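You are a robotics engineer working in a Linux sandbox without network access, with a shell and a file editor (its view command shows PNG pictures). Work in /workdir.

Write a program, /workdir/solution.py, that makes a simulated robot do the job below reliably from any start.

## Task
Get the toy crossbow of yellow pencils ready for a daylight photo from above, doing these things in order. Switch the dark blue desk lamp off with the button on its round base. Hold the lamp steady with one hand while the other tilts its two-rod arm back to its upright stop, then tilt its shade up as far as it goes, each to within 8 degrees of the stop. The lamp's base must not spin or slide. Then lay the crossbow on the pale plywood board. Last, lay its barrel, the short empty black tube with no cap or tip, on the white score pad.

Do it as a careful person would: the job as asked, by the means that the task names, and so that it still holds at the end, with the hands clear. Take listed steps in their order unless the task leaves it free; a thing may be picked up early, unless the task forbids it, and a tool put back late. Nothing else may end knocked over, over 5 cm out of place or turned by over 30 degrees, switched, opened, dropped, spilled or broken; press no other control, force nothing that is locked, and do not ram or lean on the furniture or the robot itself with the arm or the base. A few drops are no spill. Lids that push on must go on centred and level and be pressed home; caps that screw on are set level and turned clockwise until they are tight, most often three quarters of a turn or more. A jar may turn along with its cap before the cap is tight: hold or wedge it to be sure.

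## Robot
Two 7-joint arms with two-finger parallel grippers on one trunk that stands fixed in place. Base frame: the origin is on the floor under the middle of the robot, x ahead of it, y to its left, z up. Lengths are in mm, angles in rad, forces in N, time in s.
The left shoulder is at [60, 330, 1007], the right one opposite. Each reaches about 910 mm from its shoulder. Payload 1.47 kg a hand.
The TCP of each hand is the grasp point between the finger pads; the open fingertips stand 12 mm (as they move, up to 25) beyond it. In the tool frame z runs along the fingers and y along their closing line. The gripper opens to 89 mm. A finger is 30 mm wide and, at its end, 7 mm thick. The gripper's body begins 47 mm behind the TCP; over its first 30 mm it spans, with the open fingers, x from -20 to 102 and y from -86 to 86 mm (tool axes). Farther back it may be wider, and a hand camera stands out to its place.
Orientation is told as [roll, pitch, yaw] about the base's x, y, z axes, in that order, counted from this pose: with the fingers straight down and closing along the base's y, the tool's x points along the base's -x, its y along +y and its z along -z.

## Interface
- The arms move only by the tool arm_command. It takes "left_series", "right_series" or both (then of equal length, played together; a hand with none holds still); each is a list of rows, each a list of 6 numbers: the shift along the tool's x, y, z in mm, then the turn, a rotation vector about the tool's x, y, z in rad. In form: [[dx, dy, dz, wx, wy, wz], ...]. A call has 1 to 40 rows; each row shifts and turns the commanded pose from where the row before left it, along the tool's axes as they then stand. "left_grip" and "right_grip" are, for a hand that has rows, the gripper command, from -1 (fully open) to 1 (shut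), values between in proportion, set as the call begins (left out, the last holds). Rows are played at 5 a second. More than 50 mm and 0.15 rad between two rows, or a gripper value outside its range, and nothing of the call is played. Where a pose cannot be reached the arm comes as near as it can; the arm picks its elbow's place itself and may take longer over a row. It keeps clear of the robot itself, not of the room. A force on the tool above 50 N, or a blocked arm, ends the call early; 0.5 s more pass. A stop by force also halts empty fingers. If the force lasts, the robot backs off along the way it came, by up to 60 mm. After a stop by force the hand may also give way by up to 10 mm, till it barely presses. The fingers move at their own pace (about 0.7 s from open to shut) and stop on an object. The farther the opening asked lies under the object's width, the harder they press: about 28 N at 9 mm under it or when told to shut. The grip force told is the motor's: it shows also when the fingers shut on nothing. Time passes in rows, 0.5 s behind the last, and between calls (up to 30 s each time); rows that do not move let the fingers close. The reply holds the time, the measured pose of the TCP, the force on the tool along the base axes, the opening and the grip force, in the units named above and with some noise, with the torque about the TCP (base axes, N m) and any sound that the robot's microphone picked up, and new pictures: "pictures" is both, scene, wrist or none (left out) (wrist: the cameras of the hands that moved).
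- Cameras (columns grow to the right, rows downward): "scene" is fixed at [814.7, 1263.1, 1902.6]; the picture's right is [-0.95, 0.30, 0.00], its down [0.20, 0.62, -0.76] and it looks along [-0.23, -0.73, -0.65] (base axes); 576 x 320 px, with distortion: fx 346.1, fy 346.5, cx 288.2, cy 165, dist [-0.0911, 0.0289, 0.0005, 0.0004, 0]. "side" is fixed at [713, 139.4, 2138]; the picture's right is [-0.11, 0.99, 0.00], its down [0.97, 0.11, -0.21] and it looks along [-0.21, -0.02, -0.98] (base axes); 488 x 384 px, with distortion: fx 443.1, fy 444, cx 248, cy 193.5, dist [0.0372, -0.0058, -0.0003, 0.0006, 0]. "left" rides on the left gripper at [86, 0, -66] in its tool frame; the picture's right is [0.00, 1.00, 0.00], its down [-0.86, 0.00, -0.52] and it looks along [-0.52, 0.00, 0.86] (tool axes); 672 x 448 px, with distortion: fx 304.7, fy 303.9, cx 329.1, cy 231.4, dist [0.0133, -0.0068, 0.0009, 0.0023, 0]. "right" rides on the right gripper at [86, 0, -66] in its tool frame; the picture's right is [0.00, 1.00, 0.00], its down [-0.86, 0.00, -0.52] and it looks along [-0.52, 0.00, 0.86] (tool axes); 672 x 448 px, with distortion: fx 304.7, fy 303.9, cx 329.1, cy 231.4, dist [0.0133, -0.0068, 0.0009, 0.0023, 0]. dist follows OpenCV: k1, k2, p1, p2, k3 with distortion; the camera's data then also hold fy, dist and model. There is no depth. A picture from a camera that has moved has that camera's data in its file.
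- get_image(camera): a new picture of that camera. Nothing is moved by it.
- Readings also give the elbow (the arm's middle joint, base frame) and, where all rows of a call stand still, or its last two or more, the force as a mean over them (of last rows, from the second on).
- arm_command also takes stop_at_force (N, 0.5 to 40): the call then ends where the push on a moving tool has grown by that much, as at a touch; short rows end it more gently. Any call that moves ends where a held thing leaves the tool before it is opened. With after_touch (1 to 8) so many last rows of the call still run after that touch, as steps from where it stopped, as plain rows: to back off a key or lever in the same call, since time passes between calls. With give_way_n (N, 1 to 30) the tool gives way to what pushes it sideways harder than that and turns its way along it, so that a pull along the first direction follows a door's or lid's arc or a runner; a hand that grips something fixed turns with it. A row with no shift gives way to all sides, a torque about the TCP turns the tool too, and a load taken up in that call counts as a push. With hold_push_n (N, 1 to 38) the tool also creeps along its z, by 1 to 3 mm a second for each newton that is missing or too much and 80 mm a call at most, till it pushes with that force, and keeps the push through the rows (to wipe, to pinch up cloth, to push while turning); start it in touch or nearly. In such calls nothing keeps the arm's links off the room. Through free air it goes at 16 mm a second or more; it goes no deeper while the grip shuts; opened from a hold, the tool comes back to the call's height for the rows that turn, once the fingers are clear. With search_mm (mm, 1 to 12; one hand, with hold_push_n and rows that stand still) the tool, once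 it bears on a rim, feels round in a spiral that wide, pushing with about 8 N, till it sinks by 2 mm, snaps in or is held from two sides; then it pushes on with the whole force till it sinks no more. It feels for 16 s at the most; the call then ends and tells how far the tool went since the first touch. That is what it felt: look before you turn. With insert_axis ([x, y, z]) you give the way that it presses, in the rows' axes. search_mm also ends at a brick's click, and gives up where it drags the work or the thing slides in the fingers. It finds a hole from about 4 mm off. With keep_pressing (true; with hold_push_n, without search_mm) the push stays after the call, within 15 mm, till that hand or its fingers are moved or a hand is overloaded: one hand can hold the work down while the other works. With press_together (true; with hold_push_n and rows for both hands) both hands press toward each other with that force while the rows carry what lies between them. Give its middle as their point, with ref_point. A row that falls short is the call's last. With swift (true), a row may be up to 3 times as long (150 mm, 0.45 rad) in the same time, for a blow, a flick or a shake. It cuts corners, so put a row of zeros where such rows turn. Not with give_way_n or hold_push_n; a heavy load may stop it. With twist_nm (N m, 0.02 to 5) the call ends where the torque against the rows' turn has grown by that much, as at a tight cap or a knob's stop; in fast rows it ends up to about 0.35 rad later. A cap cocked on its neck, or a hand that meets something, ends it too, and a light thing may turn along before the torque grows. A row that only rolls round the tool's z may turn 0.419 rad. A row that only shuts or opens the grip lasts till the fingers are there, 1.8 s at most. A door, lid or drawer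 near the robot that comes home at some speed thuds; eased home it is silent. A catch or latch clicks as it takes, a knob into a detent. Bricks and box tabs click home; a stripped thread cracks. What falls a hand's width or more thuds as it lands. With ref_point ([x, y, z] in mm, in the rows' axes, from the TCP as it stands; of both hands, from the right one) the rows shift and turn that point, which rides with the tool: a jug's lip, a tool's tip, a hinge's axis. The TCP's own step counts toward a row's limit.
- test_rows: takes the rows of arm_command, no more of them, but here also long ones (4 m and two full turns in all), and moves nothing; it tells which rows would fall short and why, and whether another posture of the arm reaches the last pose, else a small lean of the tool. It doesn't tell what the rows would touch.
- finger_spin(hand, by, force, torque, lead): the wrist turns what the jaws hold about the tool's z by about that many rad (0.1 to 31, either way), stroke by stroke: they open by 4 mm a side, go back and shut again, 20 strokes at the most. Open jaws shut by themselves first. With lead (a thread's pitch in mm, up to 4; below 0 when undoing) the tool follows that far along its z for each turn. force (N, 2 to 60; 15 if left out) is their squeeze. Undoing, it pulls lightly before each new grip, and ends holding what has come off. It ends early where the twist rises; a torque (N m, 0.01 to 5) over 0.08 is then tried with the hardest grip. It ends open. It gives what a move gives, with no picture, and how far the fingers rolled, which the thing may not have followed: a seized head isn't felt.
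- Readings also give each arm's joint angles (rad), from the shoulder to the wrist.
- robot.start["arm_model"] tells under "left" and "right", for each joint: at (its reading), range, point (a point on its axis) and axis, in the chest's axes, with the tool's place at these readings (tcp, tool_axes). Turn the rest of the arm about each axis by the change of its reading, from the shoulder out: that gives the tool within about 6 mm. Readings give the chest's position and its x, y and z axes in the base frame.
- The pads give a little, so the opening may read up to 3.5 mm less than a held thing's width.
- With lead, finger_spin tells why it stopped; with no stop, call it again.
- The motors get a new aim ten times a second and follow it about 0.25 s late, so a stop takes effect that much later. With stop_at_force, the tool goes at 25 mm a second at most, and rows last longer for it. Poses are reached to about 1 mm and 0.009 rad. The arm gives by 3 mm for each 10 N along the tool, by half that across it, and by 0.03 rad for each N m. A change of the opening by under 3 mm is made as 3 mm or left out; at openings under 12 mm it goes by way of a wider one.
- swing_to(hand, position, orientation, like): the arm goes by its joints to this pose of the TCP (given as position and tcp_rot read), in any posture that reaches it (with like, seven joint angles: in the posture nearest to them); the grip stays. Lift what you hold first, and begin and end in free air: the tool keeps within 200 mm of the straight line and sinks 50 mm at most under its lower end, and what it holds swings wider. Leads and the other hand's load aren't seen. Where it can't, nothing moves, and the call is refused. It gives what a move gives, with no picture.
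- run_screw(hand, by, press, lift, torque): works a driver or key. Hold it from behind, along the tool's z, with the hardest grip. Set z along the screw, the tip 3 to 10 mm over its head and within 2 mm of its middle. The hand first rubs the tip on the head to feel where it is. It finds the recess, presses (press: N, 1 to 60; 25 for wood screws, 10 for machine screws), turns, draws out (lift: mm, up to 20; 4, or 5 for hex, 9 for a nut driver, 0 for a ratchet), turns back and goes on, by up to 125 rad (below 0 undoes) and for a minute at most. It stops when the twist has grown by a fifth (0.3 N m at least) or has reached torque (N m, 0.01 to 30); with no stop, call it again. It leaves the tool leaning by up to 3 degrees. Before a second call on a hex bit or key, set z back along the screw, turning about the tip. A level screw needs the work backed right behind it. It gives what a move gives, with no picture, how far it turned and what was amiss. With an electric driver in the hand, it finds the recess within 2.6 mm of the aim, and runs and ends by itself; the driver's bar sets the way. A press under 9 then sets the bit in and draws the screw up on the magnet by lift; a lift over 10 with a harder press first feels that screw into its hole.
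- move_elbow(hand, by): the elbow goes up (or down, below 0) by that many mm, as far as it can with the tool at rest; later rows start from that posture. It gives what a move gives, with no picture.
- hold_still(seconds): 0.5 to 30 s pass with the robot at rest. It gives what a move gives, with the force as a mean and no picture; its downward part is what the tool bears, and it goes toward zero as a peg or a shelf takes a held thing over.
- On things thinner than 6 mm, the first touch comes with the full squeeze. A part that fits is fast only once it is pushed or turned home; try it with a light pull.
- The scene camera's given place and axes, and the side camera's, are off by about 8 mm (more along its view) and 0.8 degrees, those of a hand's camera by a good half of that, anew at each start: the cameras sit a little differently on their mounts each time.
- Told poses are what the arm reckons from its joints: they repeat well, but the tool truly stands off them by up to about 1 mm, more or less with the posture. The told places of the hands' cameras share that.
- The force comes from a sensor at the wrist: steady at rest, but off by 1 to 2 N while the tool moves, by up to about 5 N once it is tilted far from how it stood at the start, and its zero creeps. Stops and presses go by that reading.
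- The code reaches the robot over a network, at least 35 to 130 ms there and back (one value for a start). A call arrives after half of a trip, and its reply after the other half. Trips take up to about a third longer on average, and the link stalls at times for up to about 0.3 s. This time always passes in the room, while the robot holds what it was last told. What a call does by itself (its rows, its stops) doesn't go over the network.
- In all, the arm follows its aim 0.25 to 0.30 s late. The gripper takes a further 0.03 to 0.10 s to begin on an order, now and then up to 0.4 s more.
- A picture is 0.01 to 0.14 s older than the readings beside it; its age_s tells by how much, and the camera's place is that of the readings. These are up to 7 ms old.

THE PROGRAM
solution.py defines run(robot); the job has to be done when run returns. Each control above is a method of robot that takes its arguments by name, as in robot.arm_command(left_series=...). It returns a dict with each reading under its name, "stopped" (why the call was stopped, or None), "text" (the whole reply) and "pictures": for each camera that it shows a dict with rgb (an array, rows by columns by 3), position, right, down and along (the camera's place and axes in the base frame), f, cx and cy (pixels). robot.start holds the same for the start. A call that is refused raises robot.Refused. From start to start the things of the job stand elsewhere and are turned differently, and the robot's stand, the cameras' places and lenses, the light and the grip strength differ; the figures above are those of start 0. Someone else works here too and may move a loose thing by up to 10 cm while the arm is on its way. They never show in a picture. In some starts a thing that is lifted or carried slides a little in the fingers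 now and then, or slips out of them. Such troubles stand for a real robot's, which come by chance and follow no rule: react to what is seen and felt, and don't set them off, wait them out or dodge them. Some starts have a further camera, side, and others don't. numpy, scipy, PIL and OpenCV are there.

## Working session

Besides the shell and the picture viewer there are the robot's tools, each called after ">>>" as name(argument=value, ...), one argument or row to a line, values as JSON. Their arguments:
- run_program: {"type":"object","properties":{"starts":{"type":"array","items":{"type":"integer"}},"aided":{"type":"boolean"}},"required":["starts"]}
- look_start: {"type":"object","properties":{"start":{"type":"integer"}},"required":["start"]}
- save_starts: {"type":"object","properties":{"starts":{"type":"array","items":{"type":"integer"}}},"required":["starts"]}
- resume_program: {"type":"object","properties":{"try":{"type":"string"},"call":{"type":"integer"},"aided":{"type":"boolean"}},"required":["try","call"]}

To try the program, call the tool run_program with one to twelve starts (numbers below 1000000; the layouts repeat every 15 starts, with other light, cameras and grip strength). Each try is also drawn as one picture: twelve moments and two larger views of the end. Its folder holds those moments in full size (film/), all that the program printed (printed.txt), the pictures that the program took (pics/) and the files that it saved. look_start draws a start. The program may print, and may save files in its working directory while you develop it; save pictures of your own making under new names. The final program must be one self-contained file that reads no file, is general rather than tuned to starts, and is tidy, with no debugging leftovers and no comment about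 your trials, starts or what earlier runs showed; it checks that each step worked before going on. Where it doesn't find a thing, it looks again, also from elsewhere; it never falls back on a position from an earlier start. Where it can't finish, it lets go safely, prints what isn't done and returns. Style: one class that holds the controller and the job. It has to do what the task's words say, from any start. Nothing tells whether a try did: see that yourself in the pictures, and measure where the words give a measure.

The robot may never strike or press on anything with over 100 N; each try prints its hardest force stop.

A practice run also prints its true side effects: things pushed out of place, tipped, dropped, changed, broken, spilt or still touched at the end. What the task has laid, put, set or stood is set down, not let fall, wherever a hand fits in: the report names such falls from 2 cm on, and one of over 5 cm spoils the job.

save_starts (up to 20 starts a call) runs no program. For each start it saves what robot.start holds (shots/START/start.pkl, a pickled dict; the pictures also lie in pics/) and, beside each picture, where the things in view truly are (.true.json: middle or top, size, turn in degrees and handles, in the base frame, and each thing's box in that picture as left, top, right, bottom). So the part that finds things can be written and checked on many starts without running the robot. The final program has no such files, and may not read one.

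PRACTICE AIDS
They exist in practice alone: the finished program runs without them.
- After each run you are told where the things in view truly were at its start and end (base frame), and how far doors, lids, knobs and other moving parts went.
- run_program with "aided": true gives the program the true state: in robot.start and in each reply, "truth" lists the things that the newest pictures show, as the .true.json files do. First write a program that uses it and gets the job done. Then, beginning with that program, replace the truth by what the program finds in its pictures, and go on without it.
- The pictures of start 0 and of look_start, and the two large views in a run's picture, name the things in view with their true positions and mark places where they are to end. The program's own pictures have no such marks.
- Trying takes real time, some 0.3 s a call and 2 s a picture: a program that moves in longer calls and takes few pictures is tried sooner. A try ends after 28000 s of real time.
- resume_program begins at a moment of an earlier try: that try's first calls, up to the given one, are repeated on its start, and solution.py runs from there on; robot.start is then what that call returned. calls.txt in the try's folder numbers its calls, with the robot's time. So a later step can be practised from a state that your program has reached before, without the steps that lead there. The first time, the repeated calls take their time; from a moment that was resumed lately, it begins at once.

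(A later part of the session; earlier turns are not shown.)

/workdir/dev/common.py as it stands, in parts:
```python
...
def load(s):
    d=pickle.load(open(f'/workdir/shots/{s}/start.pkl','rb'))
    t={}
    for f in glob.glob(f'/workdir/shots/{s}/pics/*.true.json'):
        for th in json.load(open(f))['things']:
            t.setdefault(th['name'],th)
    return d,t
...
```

>>> run_program(
  starts=[613830,252601,730697,353943,783199,680240,828741,728842,642473,522549,30010,827606],
  aided=false,
)

```text
start 613830: the program ran to its end; ended at 344 s after 173 calls; force stops 0; side effects: none; picture: runs/017_start613830/film.png
truly, at the start (base frame, mm): lamp button middle [660.0, 160.0, 779.0], slid to -0.0 (shut 0.0, open 3.0); desk lamp middle [650.0, 230.0, 863.0], turned -90.0 degrees; lamp arm middle [644.0, 230.0, 1061.0], turned to 15.3 degrees (shut -25.0, open 35.0); lamp head middle [461.0, 231.0, 1160.0], turned to 0.0 degrees (shut -50.0, open 25.0); pencil crossbow middle [628.0, 547.0, 760.0], turned -90.0 degrees; plywood board middle [302.0, 378.0, 756.0], turned -119.0 degrees; pen barrel middle [331.0, -5.0, 754.0], turned 180.0 degrees; score pad middle [338.0, 144.0, 753.0], turned -167.0 degrees
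truly, at the end (base frame, mm): lamp button middle [660.0, 160.0, 779.0], slid to -0.0 (shut 0.0, open 3.0); desk lamp middle [650.0, 230.0, 863.0], turned -90.0 degrees; lamp arm middle [725.0, 230.0, 1080.0], turned to -25.0 degrees (shut -25.0, open 35.0); lamp head middle [727.0, 231.0, 1323.0], turned to -50.0 degrees (shut -50.0, open 25.0); pencil crossbow middle [294.0, 364.0, 772.0], turned -117.0 degrees; plywood board middle [302.0, 378.0, 756.0], turned -119.0 degrees; pen barrel middle [336.0, 141.0, 760.0], turned -168.0 degrees; score pad middle [338.0, 144.0, 753.0], turned -167.0 degrees
truly, parts that move: lamp button slides from 0 (shut) to 3 (open) mm: -0 at the start, -0 to 0.7 on the way, -0 at the end; lamp arm turns from -25 (shut) to 35 (open) degrees: 15.3 at the start, -25 to 15.8 on the way, -25 at the end; lamp head turns from -50 (shut) to 25 (open) degrees: 0 at the start, -50 to 1 on the way, -50 at the end; clothes peg trigger turns from 0 (shut) to 19 (open) degrees: -0 at the start, -0 to -0 on the way, -0 at the end; spring balance hook slides from 0 (shut) to 62 (open) mm: 0 at the start, 0 to 0 on the way, 0 at the end; kitchen scale tare button slides from 0 (shut) to 2 (open) mm: -0 at the start, -0 to -0 on the way, -0 at the end
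Done: the lamp is off and tilted back, and the crossbow and its barrel are laid out.

start 252601: the program ran to its end; ended at 334 s after 161 calls; force stops 0; side effects: none; picture: runs/017_start252601/film.png
truly, at the start (base frame, mm): lamp button middle [660.0, 260.0, 779.0], slid to -0.0 (shut 0.0, open 3.0); desk lamp middle [650.0, 330.0, 863.0], turned -90.0 degrees; lamp arm middle [644.0, 330.0, 1061.0], turned to 15.3 degrees (shut -25.0, open 35.0); lamp head middle [461.0, 331.0, 1161.0], turned to 0.0 degrees (shut -50.0, open 25.0); pencil crossbow middle [628.0, 647.0, 760.0], turned -90.0 degrees; plywood board middle [391.0, 586.0, 756.0], turned -22.0 degrees; pen barrel middle [342.0, 38.0, 754.0], turned -59.0 degrees; score pad middle [300.0, 395.0, 753.0], turned 132.0 degrees
truly, at the end (base frame, mm): lamp button middle [660.0, 260.0, 779.0], slid to -0.0 (shut 0.0, open 3.0); desk lamp middle [650.0, 330.0, 863.0], turned -90.0 degrees; lamp arm middle [725.0, 330.0, 1080.0], turned to -25.0 degrees (shut -25.0, open 35.0); lamp head middle [727.0, 331.0, 1323.0], turned to -50.0 degrees (shut -50.0, open 25.0); pencil crossbow middle [406.0, 579.0, 772.0], turned -21.0 degrees; plywood board middle [391.0, 586.0, 756.0], turned -22.0 degrees; pen barrel middle [299.0, 396.0, 760.0], turned -48.0 degrees; score pad middle [300.0, 395.0, 753.0], turned 132.0 degrees
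truly, parts that move: lamp button slides from 0 (shut) to 3 (open) mm: -0 at the start, -0 to 1.4 on the way, -0 at the end; lamp arm turns from -25 (shut) to 35 (open) degrees: 15.3 at the start, -25 to 15.8 on the way, -25 at the end; lamp head turns from -50 (shut) to 25 (open) degrees: 0 at the start, -50 to 0.4 on the way, -50 at the end; clothes peg trigger turns from 0 (shut) to 19 (open) degrees: -0 at the start, -0 to -0 on the way, -0 at the end; spring balance hook slides from 0 (shut) to 62 (open) mm: 0 at the start, 0 to 0 on the way, 0 at the end; kitchen scale tare button slides from 0 (shut) to 2 (open) mm: -0 at the start, -0 to -0 on the way, -0 at the end
Done: the lamp is off and tilted back, and the crossbow and its barrel are laid out.

start 730697: the program ran to its end; ended at 350 s after 171 calls; force stops 0; side effects: none; picture: runs/017_start730697/film.png
truly, at the start (base frame, mm): lamp button middle [675.0, 208.0, 779.0], slid to -0.0 (shut 0.0, open 3.0); desk lamp middle [664.0, 278.0, 863.0], turned -89.0 degrees; lamp arm middle [657.0, 278.0, 1061.0], turned to 15.2 degrees (shut -25.0, open 35.0); lamp head middle [475.0, 276.0, 1161.0], turned to 0.0 degrees (shut -50.0, open 25.0); pencil crossbow middle [678.0, 547.0, 760.0], turned -90.0 degrees; plywood board middle [370.0, 405.0, 756.0], turned 150.0 degrees; pen barrel middle [544.0, 51.0, 754.0], turned -88.0 degrees; score pad middle [325.0, -16.0, 753.0], turned 64.0 degrees
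truly, at the end (base frame, mm): lamp button middle [675.0, 208.0, 779.0], slid to -0.0 (shut 0.0, open 3.0); desk lamp middle [664.0, 278.0, 863.0], turned -89.0 degrees; lamp arm middle [738.0, 279.0, 1080.0], turned to -25.0 degrees (shut -25.0, open 35.0); lamp head middle [741.0, 280.0, 1323.0], turned to -50.0 degrees (shut -50.0, open 25.0); pencil crossbow middle [383.0, 396.0, 772.0], turned -30.0 degrees; plywood board middle [370.0, 405.0, 756.0], turned 150.0 degrees; pen barrel middle [323.0, -14.0, 760.0], turned -116.0 degrees; score pad middle [323.0, -15.0, 753.0], turned 64.0 degrees
truly, parts that move: lamp button slides from 0 (shut) to 3 (open) mm: -0 at the start, -0 to 2.4 on the way, -0 at the end; lamp arm turns from -25 (shut) to 35 (open) degrees: 15.2 at the start, -25 to 15.8 on the way, -25 at the end; lamp head turns from -50 (shut) to 25 (open) degrees: 0 at the start, -50 to 0.6 on the way, -50 at the end; clothes peg trigger turns from 0 (shut) to 19 (open) degrees: -0 at the start, -0 to -0 on the way, -0 at the end; spring balance hook slides from 0 (shut) to 62 (open) mm: 0 at the start, 0 to 0 on the way, 0 at the end
Done: the lamp is off and tilted back, and the crossbow and its barrel are laid out.

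start 353943: the program ran to its end; ended at 351 s after 168 calls; force stops 0; side effects: none; picture: runs/017_start353943/film.png
truly, at the start (base frame, mm): lamp button middle [660.0, 260.0, 779.0], slid to -0.0 (shut 0.0, open 3.0); desk lamp middle [650.0, 330.0, 863.0], turned -90.0 degrees; lamp arm middle [644.0, 330.0, 1061.0], turned to 15.3 degrees (shut -25.0, open 35.0); lamp head middle [461.0, 331.0, 1161.0], turned to 0.0 degrees (shut -50.0, open 25.0); pencil crossbow middle [628.0, 647.0, 760.0], turned -90.0 degrees; plywood board middle [401.0, 695.0, 756.0], turned 102.0 degrees; pen barrel middle [486.0, 113.0, 754.0], turned -150.0 degrees; score pad middle [394.0, 465.0, 753.0], turned -117.0 degrees
truly, at the end (base frame, mm): lamp button middle [660.0, 260.0, 779.0], slid to -0.0 (shut 0.0, open 3.0); desk lamp middle [650.0, 330.0, 863.0], turned -90.0 degrees; lamp arm middle [725.0, 330.0, 1080.0], turned to -25.0 degrees (shut -25.0, open 35.0); lamp head middle [727.0, 331.0, 1323.0], turned to -50.0 degrees (shut -50.0, open 25.0); pencil crossbow middle [403.0, 678.0, 772.0], turned -77.0 degrees; plywood board middle [401.0, 695.0, 756.0], turned 102.0 degrees; pen barrel middle [395.0, 467.0, 760.0], turned -117.0 degrees; score pad middle [394.0, 465.0, 753.0], turned -117.0 degrees
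truly, parts that move: lamp button slides from 0 (shut) to 3 (open) mm: -0 at the start, -0 to 2.2 on the way, -0 at the end; lamp arm turns from -25 (shut) to 35 (open) degrees: 15.3 at the start, -25 to 15.8 on the way, -25 at the end; lamp head turns from -50 (shut) to 25 (open) degrees: 0 at the start, -50 to 0.6 on the way, -50 at the end; clothes peg trigger turns from 0 (shut) to 19 (open) degrees: -0 at the start, -0 to -0 on the way, -0 at the end; spring balance hook slides from 0 (shut) to 62 (open) mm: 0 at the start, 0 to 0 on the way, 0 at the end; kitchen scale tare button slides from 0 (shut) to 2 (open) mm: -0 at the start, -0 to -0 on the way, -0 at the end
Done: the lamp is off and tilted back, and the crossbow and its barrel are laid out.

start 783199: the program ran to its end; ended at 348 s after 168 calls; force stops 0; side effects: none; picture: runs/017_start783199/film.png
truly, at the start (base frame, mm): lamp button middle [710.0, 210.0, 779.0], slid to -0.0 (shut 0.0, open 3.0); desk lamp middle [700.0, 280.0, 863.0], turned -90.0 degrees; lamp arm middle [694.0, 280.0, 1061.0], turned to 15.3 degrees (shut -25.0, open 35.0); lamp head middle [511.0, 281.0, 1161.0], turned to 0.0 degrees (shut -50.0, open 25.0); pencil crossbow middle [678.0, 597.0, 760.0], turned -90.0 degrees; plywood board middle [353.0, 601.0, 756.0], turned -46.0 degrees; pen barrel middle [414.0, -43.0, 754.0], turned 120.0 degrees; score pad middle [351.0, 210.0, 753.0], turned -43.0 degrees
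truly, at the end (base frame, mm): lamp button middle [710.0, 210.0, 779.0], slid to -0.0 (shut 0.0, open 3.0); desk lamp middle [700.0, 280.0, 863.0], turned -90.0 degrees; lamp arm middle [775.0, 280.0, 1080.0], turned to -25.0 degrees (shut -25.0, open 35.0); lamp head middle [777.0, 281.0, 1323.0], turned to -50.0 degrees (shut -50.0, open 25.0); pencil crossbow middle [362.0, 588.0, 772.0], turned -45.0 degrees; plywood board middle [353.0, 601.0, 756.0], turned -46.0 degrees; pen barrel middle [353.0, 209.0, 760.0], turned 137.0 degrees; score pad middle [351.0, 210.0, 753.0], turned -43.0 degrees
truly, parts that move: lamp button slides from 0 (shut) to 3 (open) mm: -0 at the start, -0 to 2.3 on the way, -0 at the end; lamp arm turns from -25 (shut) to 35 (open) degrees: 15.3 at the start, -25 to 15.8 on the way, -25 at the end; lamp head turns from -50 (shut) to 25 (open) degrees: 0 at the start, -50 to 0.8 on the way, -50 at the end; clothes peg trigger turns from 0 (shut) to 19 (open) degrees: -0 at the start, -0 to -0 on the way, -0 at the end; spring balance hook slides from 0 (shut) to 62 (open) mm: 0 at the start, 0 to 0 on the way, 0 at the end
Done: the lamp is off and tilted back, and the crossbow and its barrel are laid out.

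start 680240: the program ran to its end; ended at 343 s after 166 calls; force stops 0; side effects: none; picture: runs/017_start680240/film.png
truly, at the start (base frame, mm): lamp button middle [710.0, 110.0, 779.0], slid to -0.0 (shut 0.0, open 3.0); desk lamp middle [700.0, 180.0, 863.0], turned -90.0 degrees; lamp arm middle [694.0, 180.0, 1061.0], turned to 15.3 degrees (shut -25.0, open 35.0); lamp head middle [511.0, 181.0, 1161.0], turned to 0.0 degrees (shut -50.0, open 25.0); pencil crossbow middle [678.0, 497.0, 760.0], turned -90.0 degrees; plywood board middle [372.0, 602.0, 756.0], turned 22.0 degrees; pen barrel middle [517.0, -146.0, 754.0], turned 87.0 degrees; score pad middle [428.0, 247.0, 753.0], turned -127.0 degrees
truly, at the end (base frame, mm): lamp button middle [710.0, 110.0, 779.0], slid to -0.0 (shut 0.0, open 3.0); desk lamp middle [700.0, 180.0, 863.0], turned -90.0 degrees; lamp arm middle [775.0, 180.0, 1080.0], turned to -25.0 degrees (shut -25.0, open 35.0); lamp head middle [777.0, 181.0, 1323.0], turned to -50.0 degrees (shut -50.0, open 25.0); pencil crossbow middle [354.0, 599.0, 772.0], turned -155.0 degrees; plywood board middle [372.0, 602.0, 756.0], turned 22.0 degrees; pen barrel middle [422.0, 251.0, 760.0], turned 54.0 degrees; score pad middle [423.0, 251.0, 753.0], turned -127.0 degrees; clothes peg trigger middle [297.0, 571.0, 782.0], turned to -0.0 degrees (shut 0.0, open 19.0)
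truly, parts that move: lamp button slides from 0 (shut) to 3 (open) mm: -0 at the start, -0 to 1.2 on the way, -0 at the end; lamp arm turns from -25 (shut) to 35 (open) degrees: 15.3 at the start, -25 to 15.8 on the way, -25 at the end; lamp head turns from -50 (shut) to 25 (open) degrees: 0 at the start, -50 to 0.4 on the way, -50 at the end; clothes peg trigger turns from 0 (shut) to 19 (open) degrees: -0 at the start, -0 to -0 on the way, -0 at the end; spring balance hook slides from 0 (shut) to 62 (open) mm: 0 at the start, 0 to 0 on the way, 0 at the end; kitchen scale tare button slides from 0 (shut) to 2 (open) mm: -0 at the start, -0 to -0 on the way, -0 at the end
Done: the lamp is off and tilted back, and the crossbow and its barrel are laid out.

start 828741: the program ran to its end; ended at 386 s after 193 calls; force stops 0; side effects: none; picture: runs/017_start828741/film.png
truly, at the start (base frame, mm): lamp button middle [660.0, 60.0, 779.0], slid to -0.0 (shut 0.0, open 3.0); desk lamp middle [650.0, 130.0, 863.0], turned -90.0 degrees; lamp arm middle [644.0, 130.0, 1061.0], turned to 15.3 degrees (shut -25.0, open 35.0); lamp head middle [461.0, 131.0, 1161.0], turned to 0.0 degrees (shut -50.0, open 25.0); pencil crossbow middle [628.0, 447.0, 760.0], turned -90.0 degrees; plywood board middle [342.0, 439.0, 756.0], turned -92.0 degrees; pen barrel middle [425.0, -304.0, 754.0], turned -150.0 degrees; score pad middle [333.0, 67.0, 753.0], turned 141.0 degrees
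truly, at the end (base frame, mm): lamp button middle [660.0, 60.0, 779.0], slid to -0.0 (shut 0.0, open 3.0); desk lamp middle [650.0, 130.0, 863.0], turned -90.0 degrees; lamp arm middle [725.0, 130.0, 1080.0], turned to -25.0 degrees (shut -25.0, open 35.0); lamp head middle [727.0, 131.0, 1323.0], turned to -50.0 degrees (shut -50.0, open 25.0); pencil crossbow middle [338.0, 423.0, 772.0], turned -90.0 degrees; plywood board middle [342.0, 439.0, 756.0], turned -92.0 degrees; pen barrel middle [333.0, 66.0, 760.0], turned -38.0 degrees; score pad middle [333.0, 67.0, 753.0], turned 141.0 degrees
truly, parts that move: lamp button slides from 0 (shut) to 3 (open) mm: -0 at the start, -0 to 0.7 on the way, -0 at the end; lamp arm turns from -25 (shut) to 35 (open) degrees: 15.3 at the start, -25 to 15.8 on the way, -25 at the end; lamp head turns from -50 (shut) to 25 (open) degrees: 0 at the start, -50 to 0.4 on the way, -50 at the end; clothes peg trigger turns from 0 (shut) to 19 (open) degrees: -0 at the start, -0 to -0 on the way, -0 at the end; spring balance hook slides from 0 (shut) to 62 (open) mm: 0 at the start, 0 to 0 on the way, 0 at the end
Done: the lamp is off and tilted back, and the crossbow and its barrel are laid out.

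start 728842: the program ran to its end; ended at 332 s after 165 calls; force stops 0; side effects: none; picture: runs/017_start728842/film.png
truly, at the start (base frame, mm): lamp button middle [710.0, 210.0, 779.0], slid to -0.0 (shut 0.0, open 3.0); desk lamp middle [700.0, 280.0, 863.0], turned -90.0 degrees; lamp arm middle [694.0, 280.0, 1061.0], turned to 15.3 degrees (shut -25.0, open 35.0); lamp head middle [511.0, 281.0, 1161.0], turned to 0.0 degrees (shut -50.0, open 25.0); pencil crossbow middle [678.0, 597.0, 760.0], turned -90.0 degrees; plywood board middle [463.0, 614.0, 756.0], turned -64.0 degrees; pen barrel middle [390.0, 39.0, 754.0], turned 124.0 degrees; score pad middle [328.0, 208.0, 753.0], turned -96.0 degrees
truly, at the end (base frame, mm): lamp button middle [710.0, 210.0, 779.0], slid to -0.0 (shut 0.0, open 3.0); desk lamp middle [700.0, 280.0, 863.0], turned -90.0 degrees; lamp arm middle [775.0, 280.0, 1080.0], turned to -25.0 degrees (shut -25.0, open 35.0); lamp head middle [777.0, 281.0, 1323.0], turned to -50.0 degrees (shut -50.0, open 25.0); pencil crossbow middle [468.0, 598.0, 772.0], turned -63.0 degrees; plywood board middle [463.0, 614.0, 756.0], turned -64.0 degrees; pen barrel middle [327.0, 207.0, 760.0], turned 83.0 degrees; score pad middle [328.0, 208.0, 753.0], turned -96.0 degrees
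truly, parts that move: lamp button slides from 0 (shut) to 3 (open) mm: -0 at the start, -0 to 1.2 on the way, -0 at the end; lamp arm turns from -25 (shut) to 35 (open) degrees: 15.3 at the start, -25 to 15.8 on the way, -25 at the end; lamp head turns from -50 (shut) to 25 (open) degrees: 0 at the start, -50 to 0.4 on the way, -50 at the end; clothes peg trigger turns from 0 (shut) to 19 (open) degrees: -0 at the start, -0 to -0 on the way, -0 at the end; spring balance hook slides from 0 (shut) to 62 (open) mm: 0 at the start, 0 to 0 on the way, 0 at the end
Done: the lamp is off and tilted back, and the crossbow and its barrel are laid out.

start 642473: the program ran to its end; ended at 348 s after 166 calls; force stops 0; side effects: none; picture: runs/017_start642473/film.png
truly, at the start (base frame, mm): lamp button middle [660.0, -340.0, 779.0], slid to -0.0 (shut 0.0, open 3.0); desk lamp middle [650.0, -270.0, 863.0], turned -90.0 degrees; lamp arm middle [644.0, -270.0, 1061.0], turned to 15.3 degrees (shut -25.0, open 35.0); lamp head middle [461.0, -269.0, 1161.0], turned to 0.0 degrees (shut -50.0, open 25.0); pencil crossbow middle [628.0, 47.0, 760.0], turned -90.0 degrees; plywood board middle [385.0, 45.0, 756.0], turned 85.0 degrees; pen barrel middle [331.0, -600.0, 754.0], turned -97.0 degrees; score pad middle [305.0, -276.0, 753.0], turned 114.0 degrees
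truly, at the end (base frame, mm): lamp button middle [660.0, -340.0, 779.0], slid to -0.0 (shut 0.0, open 3.0); desk lamp middle [650.0, -270.0, 863.0], turned -90.0 degrees; lamp arm middle [725.0, -270.0, 1080.0], turned to -25.0 degrees (shut -25.0, open 35.0); lamp head middle [727.0, -269.0, 1323.0], turned to -50.0 degrees (shut -50.0, open 25.0); pencil crossbow middle [383.0, 28.0, 772.0], turned -95.0 degrees; plywood board middle [385.0, 45.0, 756.0], turned 85.0 degrees; pen barrel middle [303.0, -274.0, 760.0], turned -65.0 degrees; score pad middle [305.0, -276.0, 753.0], turned 114.0 degrees
truly, parts that move: lamp button slides from 0 (shut) to 3 (open) mm: -0 at the start, -0 to 2.4 on the way, -0 at the end; lamp arm turns from -25 (shut) to 35 (open) degrees: 15.3 at the start, -25 to 15.8 on the way, -25 at the end; lamp head turns from -50 (shut) to 25 (open) degrees: 0 at the start, -50 to 0.4 on the way, -50 at the end; spring balance hook slides from 0 (shut) to 62 (open) mm: 0 at the start, 0 to 0 on the way, 0 at the end; clothes peg trigger turns from 0 (shut) to 19 (open) degrees: -0 at the start, -0 to -0 on the way, -0 at the end; kitchen scale tare button slides from 0 (shut) to 2 (open) mm: -0 at the start, -0 to -0 on the way, -0 at the end; clothes peg lever turns from 0 (shut) to 19 (open) degrees: -0 at the start, -0 to -0 on the way, -0 at the end; clothes peg lever turns from 0 (shut) to 19 (open) degrees: -0 at the start, -0 to -0 on the way, -0 at the end
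Done: the lamp is off and tilted back, and the crossbow and its barrel are laid out.

start 522549: the program ran to its end; ended at 348 s after 166 calls; force stops 0; side effects: none; picture: runs/017_start522549/film.png
truly, at the start (base frame, mm): lamp button middle [660.0, 260.0, 779.0], slid to -0.0 (shut 0.0, open 3.0); desk lamp middle [650.0, 330.0, 863.0], turned -90.0 degrees; lamp arm middle [644.0, 330.0, 1061.0], turned to 15.3 degrees (shut -25.0, open 35.0); lamp head middle [461.0, 331.0, 1160.0], turned to 0.0 degrees (shut -50.0, open 25.0); pencil crossbow middle [628.0, 647.0, 760.0], turned -90.0 degrees; plywood board middle [383.0, 641.0, 756.0], turned -13.0 degrees; pen barrel middle [370.0, -118.0, 754.0], turned 171.0 degrees; score pad middle [327.0, 390.0, 753.0], turned 14.0 degrees
truly, at the end (base frame, mm): lamp button middle [660.0, 260.0, 779.0], slid to -0.0 (shut 0.0, open 3.0); desk lamp middle [650.0, 330.0, 863.0], turned -90.0 degrees; lamp arm middle [725.0, 330.0, 1080.0], turned to -25.0 degrees (shut -25.0, open 35.0); lamp head middle [727.0, 331.0, 1323.0], turned to -50.0 degrees (shut -50.0, open 25.0); pencil crossbow middle [401.0, 637.0, 772.0], turned -12.0 degrees; plywood board middle [383.0, 641.0, 756.0], turned -13.0 degrees; pen barrel middle [328.0, 390.0, 760.0], turned -166.0 degrees; score pad middle [327.0, 390.0, 753.0], turned 14.0 degrees
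truly, parts that move: lamp button slides from 0 (shut) to 3 (open) mm: -0 at the start, -0 to 1.6 on the way, -0 at the end; lamp arm turns from -25 (shut) to 35 (open) degrees: 15.3 at the start, -25 to 15.8 on the way, -25 at the end; lamp head turns from -50 (shut) to 25 (open) degrees: 0 at the start, -50 to 0.9 on the way, -50 at the end; clothes peg trigger turns from 0 (shut) to 19 (open) degrees: -0 at the start, -0 to -0 on the way, -0 at the end; spring balance hook slides from 0 (shut) to 62 (open) mm: 0 at the start, 0 to 0 on the way, 0 at the end; top drawer unit drawer slides from 0 (shut) to 455 (open) mm: 0 at the start, 0 to 0 on the way, 0 at the end; kitchen scale tare button slides from 0 (shut) to 2 (open) mm: -0 at the start, -0 to -0 on the way, -0 at the end
Done: the lamp is off and tilted back, and the crossbow and its barrel are laid out.

start 30010: the program ran to its end; ended at 352 s after 165 calls; force stops 0; side effects: none; picture: runs/017_start30010/film.png
truly, at the start (base frame, mm): lamp button middle [710.0, 110.0, 779.0], slid to -0.0 (shut 0.0, open 3.0); desk lamp middle [700.0, 180.0, 863.0], turned -90.0 degrees; lamp arm middle [694.0, 180.0, 1061.0], turned to 15.3 degrees (shut -25.0, open 35.0); lamp head middle [511.0, 181.0, 1161.0], turned to 0.0 degrees (shut -50.0, open 25.0); pencil crossbow middle [678.0, 497.0, 760.0], turned -90.0 degrees; plywood board middle [383.0, 516.0, 756.0], turned -124.0 degrees; pen barrel middle [279.0, -241.0, 754.0], turned -95.0 degrees; score pad middle [349.0, 180.0, 753.0], turned 60.0 degrees
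truly, at the end (base frame, mm): lamp button middle [710.0, 110.0, 779.0], slid to -0.0 (shut 0.0, open 3.0); desk lamp middle [700.0, 180.0, 863.0], turned -90.0 degrees; lamp arm middle [775.0, 180.0, 1080.0], turned to -25.0 degrees (shut -25.0, open 35.0); lamp head middle [777.0, 181.0, 1323.0], turned to -50.0 degrees (shut -50.0, open 25.0); pencil crossbow middle [372.0, 502.0, 772.0], turned -122.0 degrees; plywood board middle [383.0, 516.0, 756.0], turned -124.0 degrees; pen barrel middle [347.0, 182.0, 760.0], turned -120.0 degrees; score pad middle [349.0, 180.0, 753.0], turned 60.0 degrees
truly, parts that move: lamp button slides from 0 (shut) to 3 (open) mm: -0 at the start, -0 to 1.4 on the way, -0 at the end; lamp arm turns from -25 (shut) to 35 (open) degrees: 15.3 at the start, -25 to 15.8 on the way, -25 at the end; lamp head turns from -50 (shut) to 25 (open) degrees: 0 at the start, -50 to 0.5 on the way, -50 at the end; clothes peg trigger turns from 0 (shut) to 19 (open) degrees: -0 at the start, -0 to -0 on the way, -0 at the end; spring balance hook slides from 0 (shut) to 62 (open) mm: 0 at the start, 0 to 0 on the way, 0 at the end
Done: the lamp is off and tilted back, and the crossbow and its barrel are laid out.

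start 827606: the program ran to its end; ended at 360 s after 175 calls; force stops 0; side effects: none; picture: runs/017_start827606/film.png
truly, at the start (base frame, mm): lamp button middle [660.0, 160.0, 779.0], slid to -0.0 (shut 0.0, open 3.0); desk lamp middle [650.0, 230.0, 863.0], turned -90.0 degrees; lamp arm middle [644.0, 230.0, 1061.0], turned to 15.3 degrees (shut -25.0, open 35.0); lamp head middle [461.0, 231.0, 1161.0], turned to 0.0 degrees (shut -50.0, open 25.0); pencil crossbow middle [628.0, 547.0, 760.0], turned -90.0 degrees; plywood board middle [380.0, 551.0, 756.0], turned -111.0 degrees; pen barrel middle [348.0, -59.0, 754.0], turned 53.0 degrees; score pad middle [295.0, 165.0, 753.0], turned 123.0 degrees
truly, at the end (base frame, mm): lamp button middle [660.0, 160.0, 779.0], slid to -0.0 (shut 0.0, open 3.0); desk lamp middle [650.0, 230.0, 863.0], turned -90.0 degrees; lamp arm middle [725.0, 230.0, 1080.0], turned to -25.0 degrees (shut -25.0, open 35.0); lamp head middle [727.0, 231.0, 1323.0], turned to -50.0 degrees (shut -50.0, open 25.0); pencil crossbow middle [372.0, 538.0, 772.0], turned -109.0 degrees; plywood board middle [380.0, 551.0, 756.0], turned -111.0 degrees; pen barrel middle [294.0, 164.0, 760.0], turned 123.0 degrees; score pad middle [295.0, 165.0, 753.0], turned 123.0 degrees
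truly, parts that move: lamp button slides from 0 (shut) to 3 (open) mm: -0 at the start, -0 to 0.9 on the way, -0 at the end; lamp arm turns from -25 (shut) to 35 (open) degrees: 15.3 at the start, -25 to 15.8 on the way, -25 at the end; lamp head turns from -50 (shut) to 25 (open) degrees: 0 at the start, -50 to 0.7 on the way, -50 at the end; clothes peg trigger turns from 0 (shut) to 19 (open) degrees: -0 at the start, -0 to -0 on the way, -0 at the end; spring balance hook slides from 0 (shut) to 62 (open) mm: 0 at the start, 0 to 0 on the way, 0 at the end
Done: the lamp is off and tilted back, and the crossbow and its barrel are laid out.
```

View /workdir/runs/017_start680240/film.png

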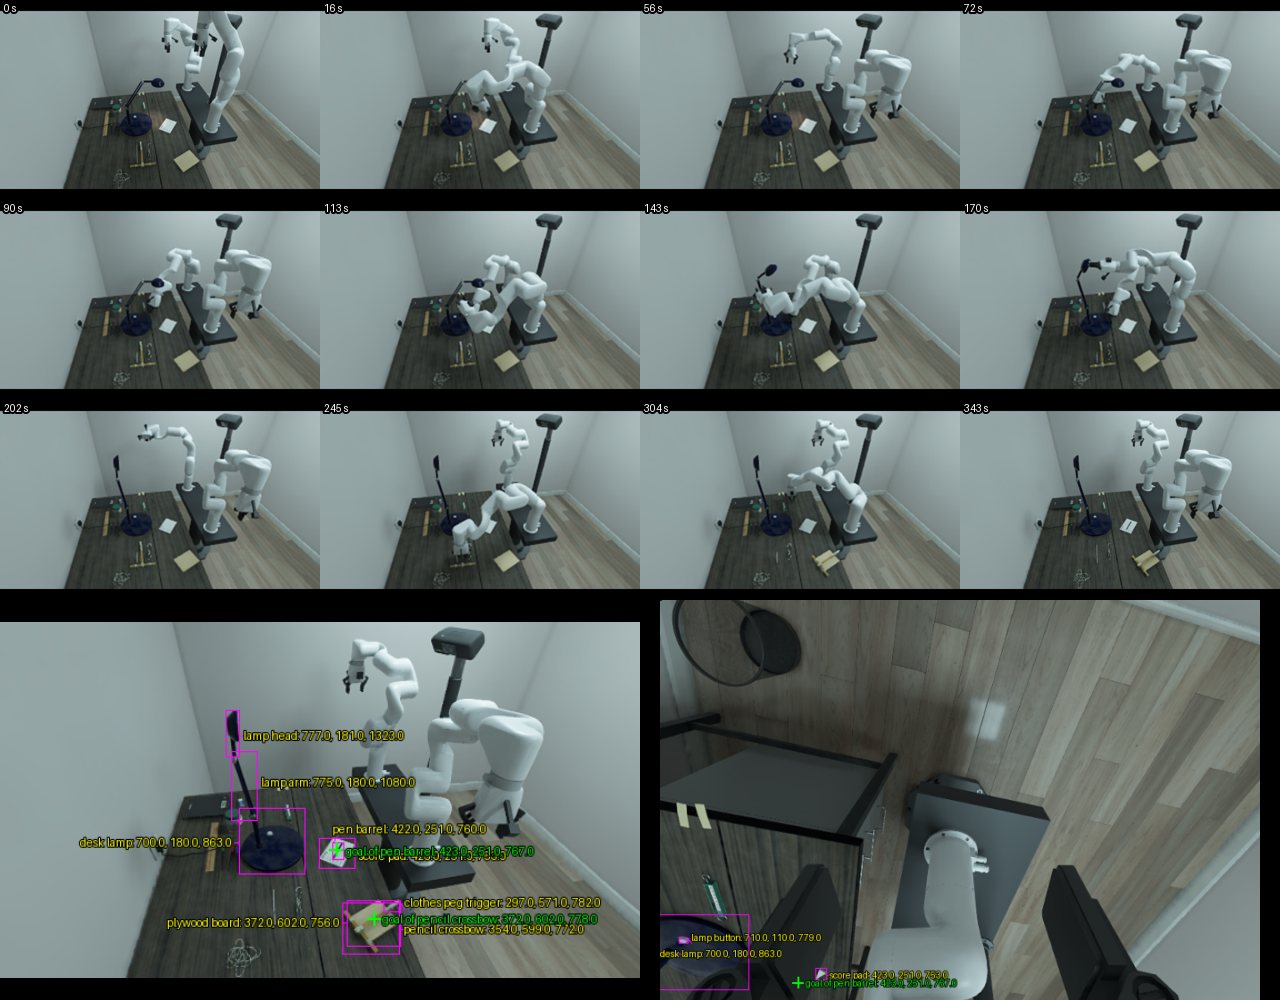

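```bash
cd /workdir && ls runs/017_start680240 runs/017_start680240/film; ls runs/017_start680240/pics | grep png | tr '\n' ' '; echo; tail -32 runs/017_start680240/calls.txt | cut -c1-170
```

```text
runs/017_start680240:
calls.txt
film
film.png
pics
printed.txt
solution.py

runs/017_start680240/film:
00_0s.png
01_16s.png
02_56s.png
03_72s.png
04_90s.png
05_113s.png
06_143s.png
07_170s.png
08_202s.png
09_245s.png
10_304s.png
11_343s.png
000_left.png 000_right.png 000_scene.png 000_side.png 009_left.png 011_left.png 014_left.png 019_right.png 022_right.png 024_right.png 031_right.png 036_right.png 044_right.png 054_right.png 123_right.png 128_left.png 133_left.png 136_left.png 140_left.png 148_left.png 156_left.png 158_left.png 163_right.png 169_left.png 173_left.png 181_left.png 189_left.png 191_left.png 193_left.png 195_left.png 197_left.png 200_left.png 
133 286.9 s swing_to
134 288.1 s swing_to
135 288.9 s arm_command
136 291.8 s arm_command
137 294.6 s swing_to
138 295.4 s arm_command
139 296.2 s arm_command
140 298.1 s arm_command
141 302.8 s arm_command
142 303.6 s arm_command
143 305.2 s arm_command
144 307.0 s arm_command
145 312.6 s arm_command
146 313.5 s arm_command
147 318.6 s arm_command
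148 319.9 s arm_command
149 321.4 s arm_command
150 322.6 s arm_command
151 324.0 s swing_to
152 325.6 s arm_command
153 326.4 s arm_command
154 327.9 s swing_to
155 328.6 s arm_command
156 330.9 s swing_to
157 331.8 s arm_command
158 333.9 s swing_to
159 334.7 s arm_command
160 336.7 s swing_to
161 337.5 s arm_command
162 339.0 s swing_to
163 339.8 s arm_command
164 343.0 s swing_to
```

```bash
cd /workdir && cat > dev/offcheck.py <<'E'
import sys,glob,json,cv2,numpy as np,os
ims=[]
for run in sorted(glob.glob(f'runs/{sys.argv[1]}_*')):
    js=[j for j in sorted(glob.glob(run+'/pics/*.json')) if 'true' not in j and not os.path.basename(j).startswith('000')]
    P=[np.array(json.load(open(j))['position']) for j in js]
    pair=next((i,k) for i in range(6,len(js)) for k in range(i+2,min(i+9,len(js))) if np.linalg.norm(P[i]-P[k])<4)
    two=[cv2.resize(cv2.imread(js[i][:-5]+'.png'),(240,160),interpolation=cv2.INTER_AREA) for i in pair]
    cv2.putText(two[0],run.split('start')[1],(3,14),0,.5,(0,255,255),1); ims.append(np.hstack(two+[np.zeros((160,8,3),np.uint8)]))
while len(ims)%3: ims.append(ims[0]*0)
cv2.imwrite('/tmp/a.png',np.vstack([np.hstack(ims[i:i+3]) for i in range(0,len(ims),3)]))
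E
python3 dev/offcheck.py 017; python3 - <<'E'
import cv2,numpy as np
r='/workdir/runs/017_start680240/pics/'
cv2.imwrite('/tmp/b.png',np.hstack([cv2.resize(cv2.imread(r+n+'.png'),(448,299),interpolation=cv2.INTER_AREA) for n in('169_left','181_left','191_left')]))
E
```

```text
(no output)
```

View /tmp/a.png

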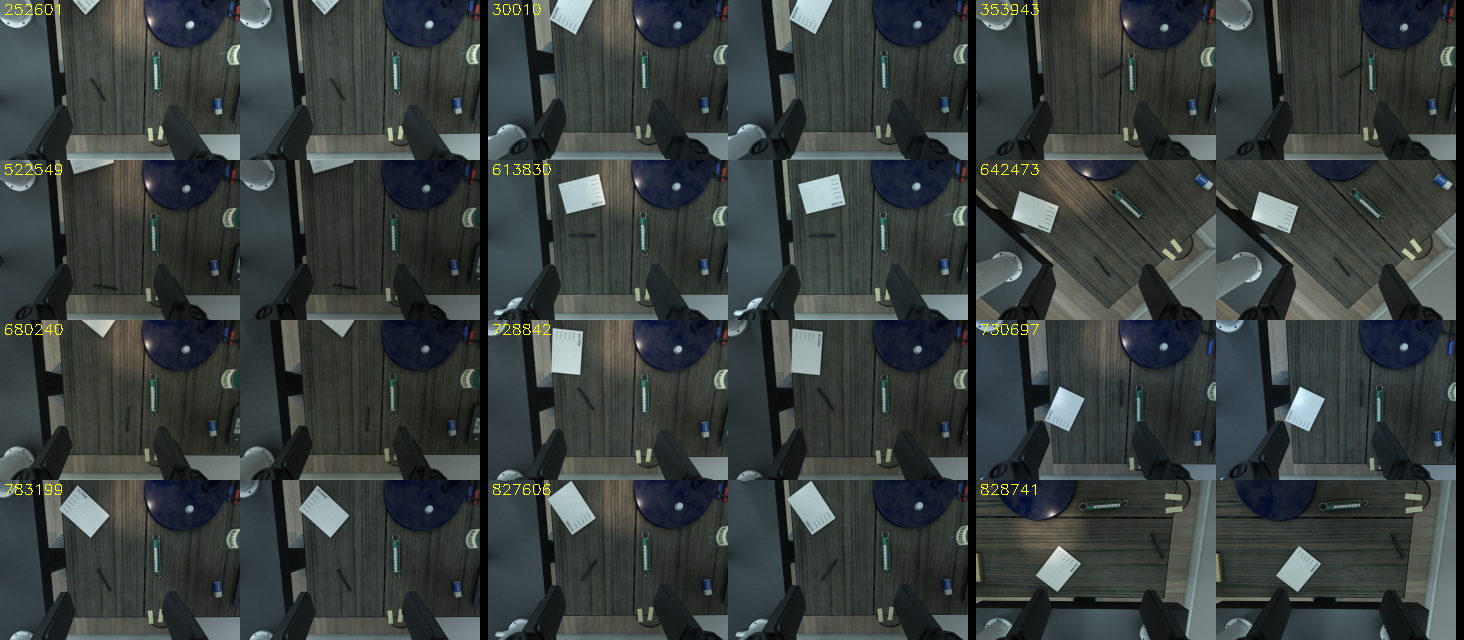

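View /tmp/b.png

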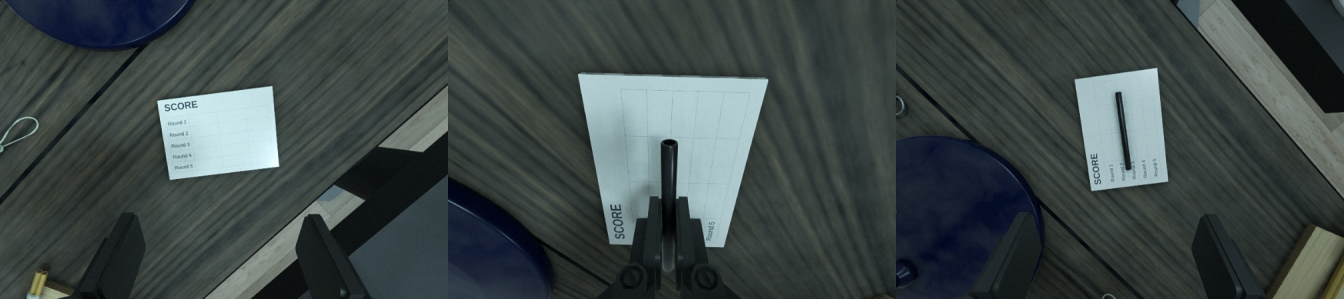

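```bash
cd /workdir && python3 - <<'E'
import glob,cv2,numpy as np,os
fs=[f for f in sorted(glob.glob('runs/017_start828741/pics/*.png')) if int(os.path.basename(f)[:3])>115]
ims=[]
for f in fs:
    im=cv2.resize(cv2.imread(f),(228,152),interpolation=cv2.INTER_AREA); cv2.putText(im,os.path.basename(f)[:5],(3,14),0,.5,(0,255,255),1); ims.append(im)
while len(ims)%6: ims.append(ims[0]*0)
cv2.imwrite('/tmp/a.png',np.vstack([np.hstack(ims[i:i+6]) for i in range(0,len(ims),6)])); print(len(fs))
E
```

```text
23
```

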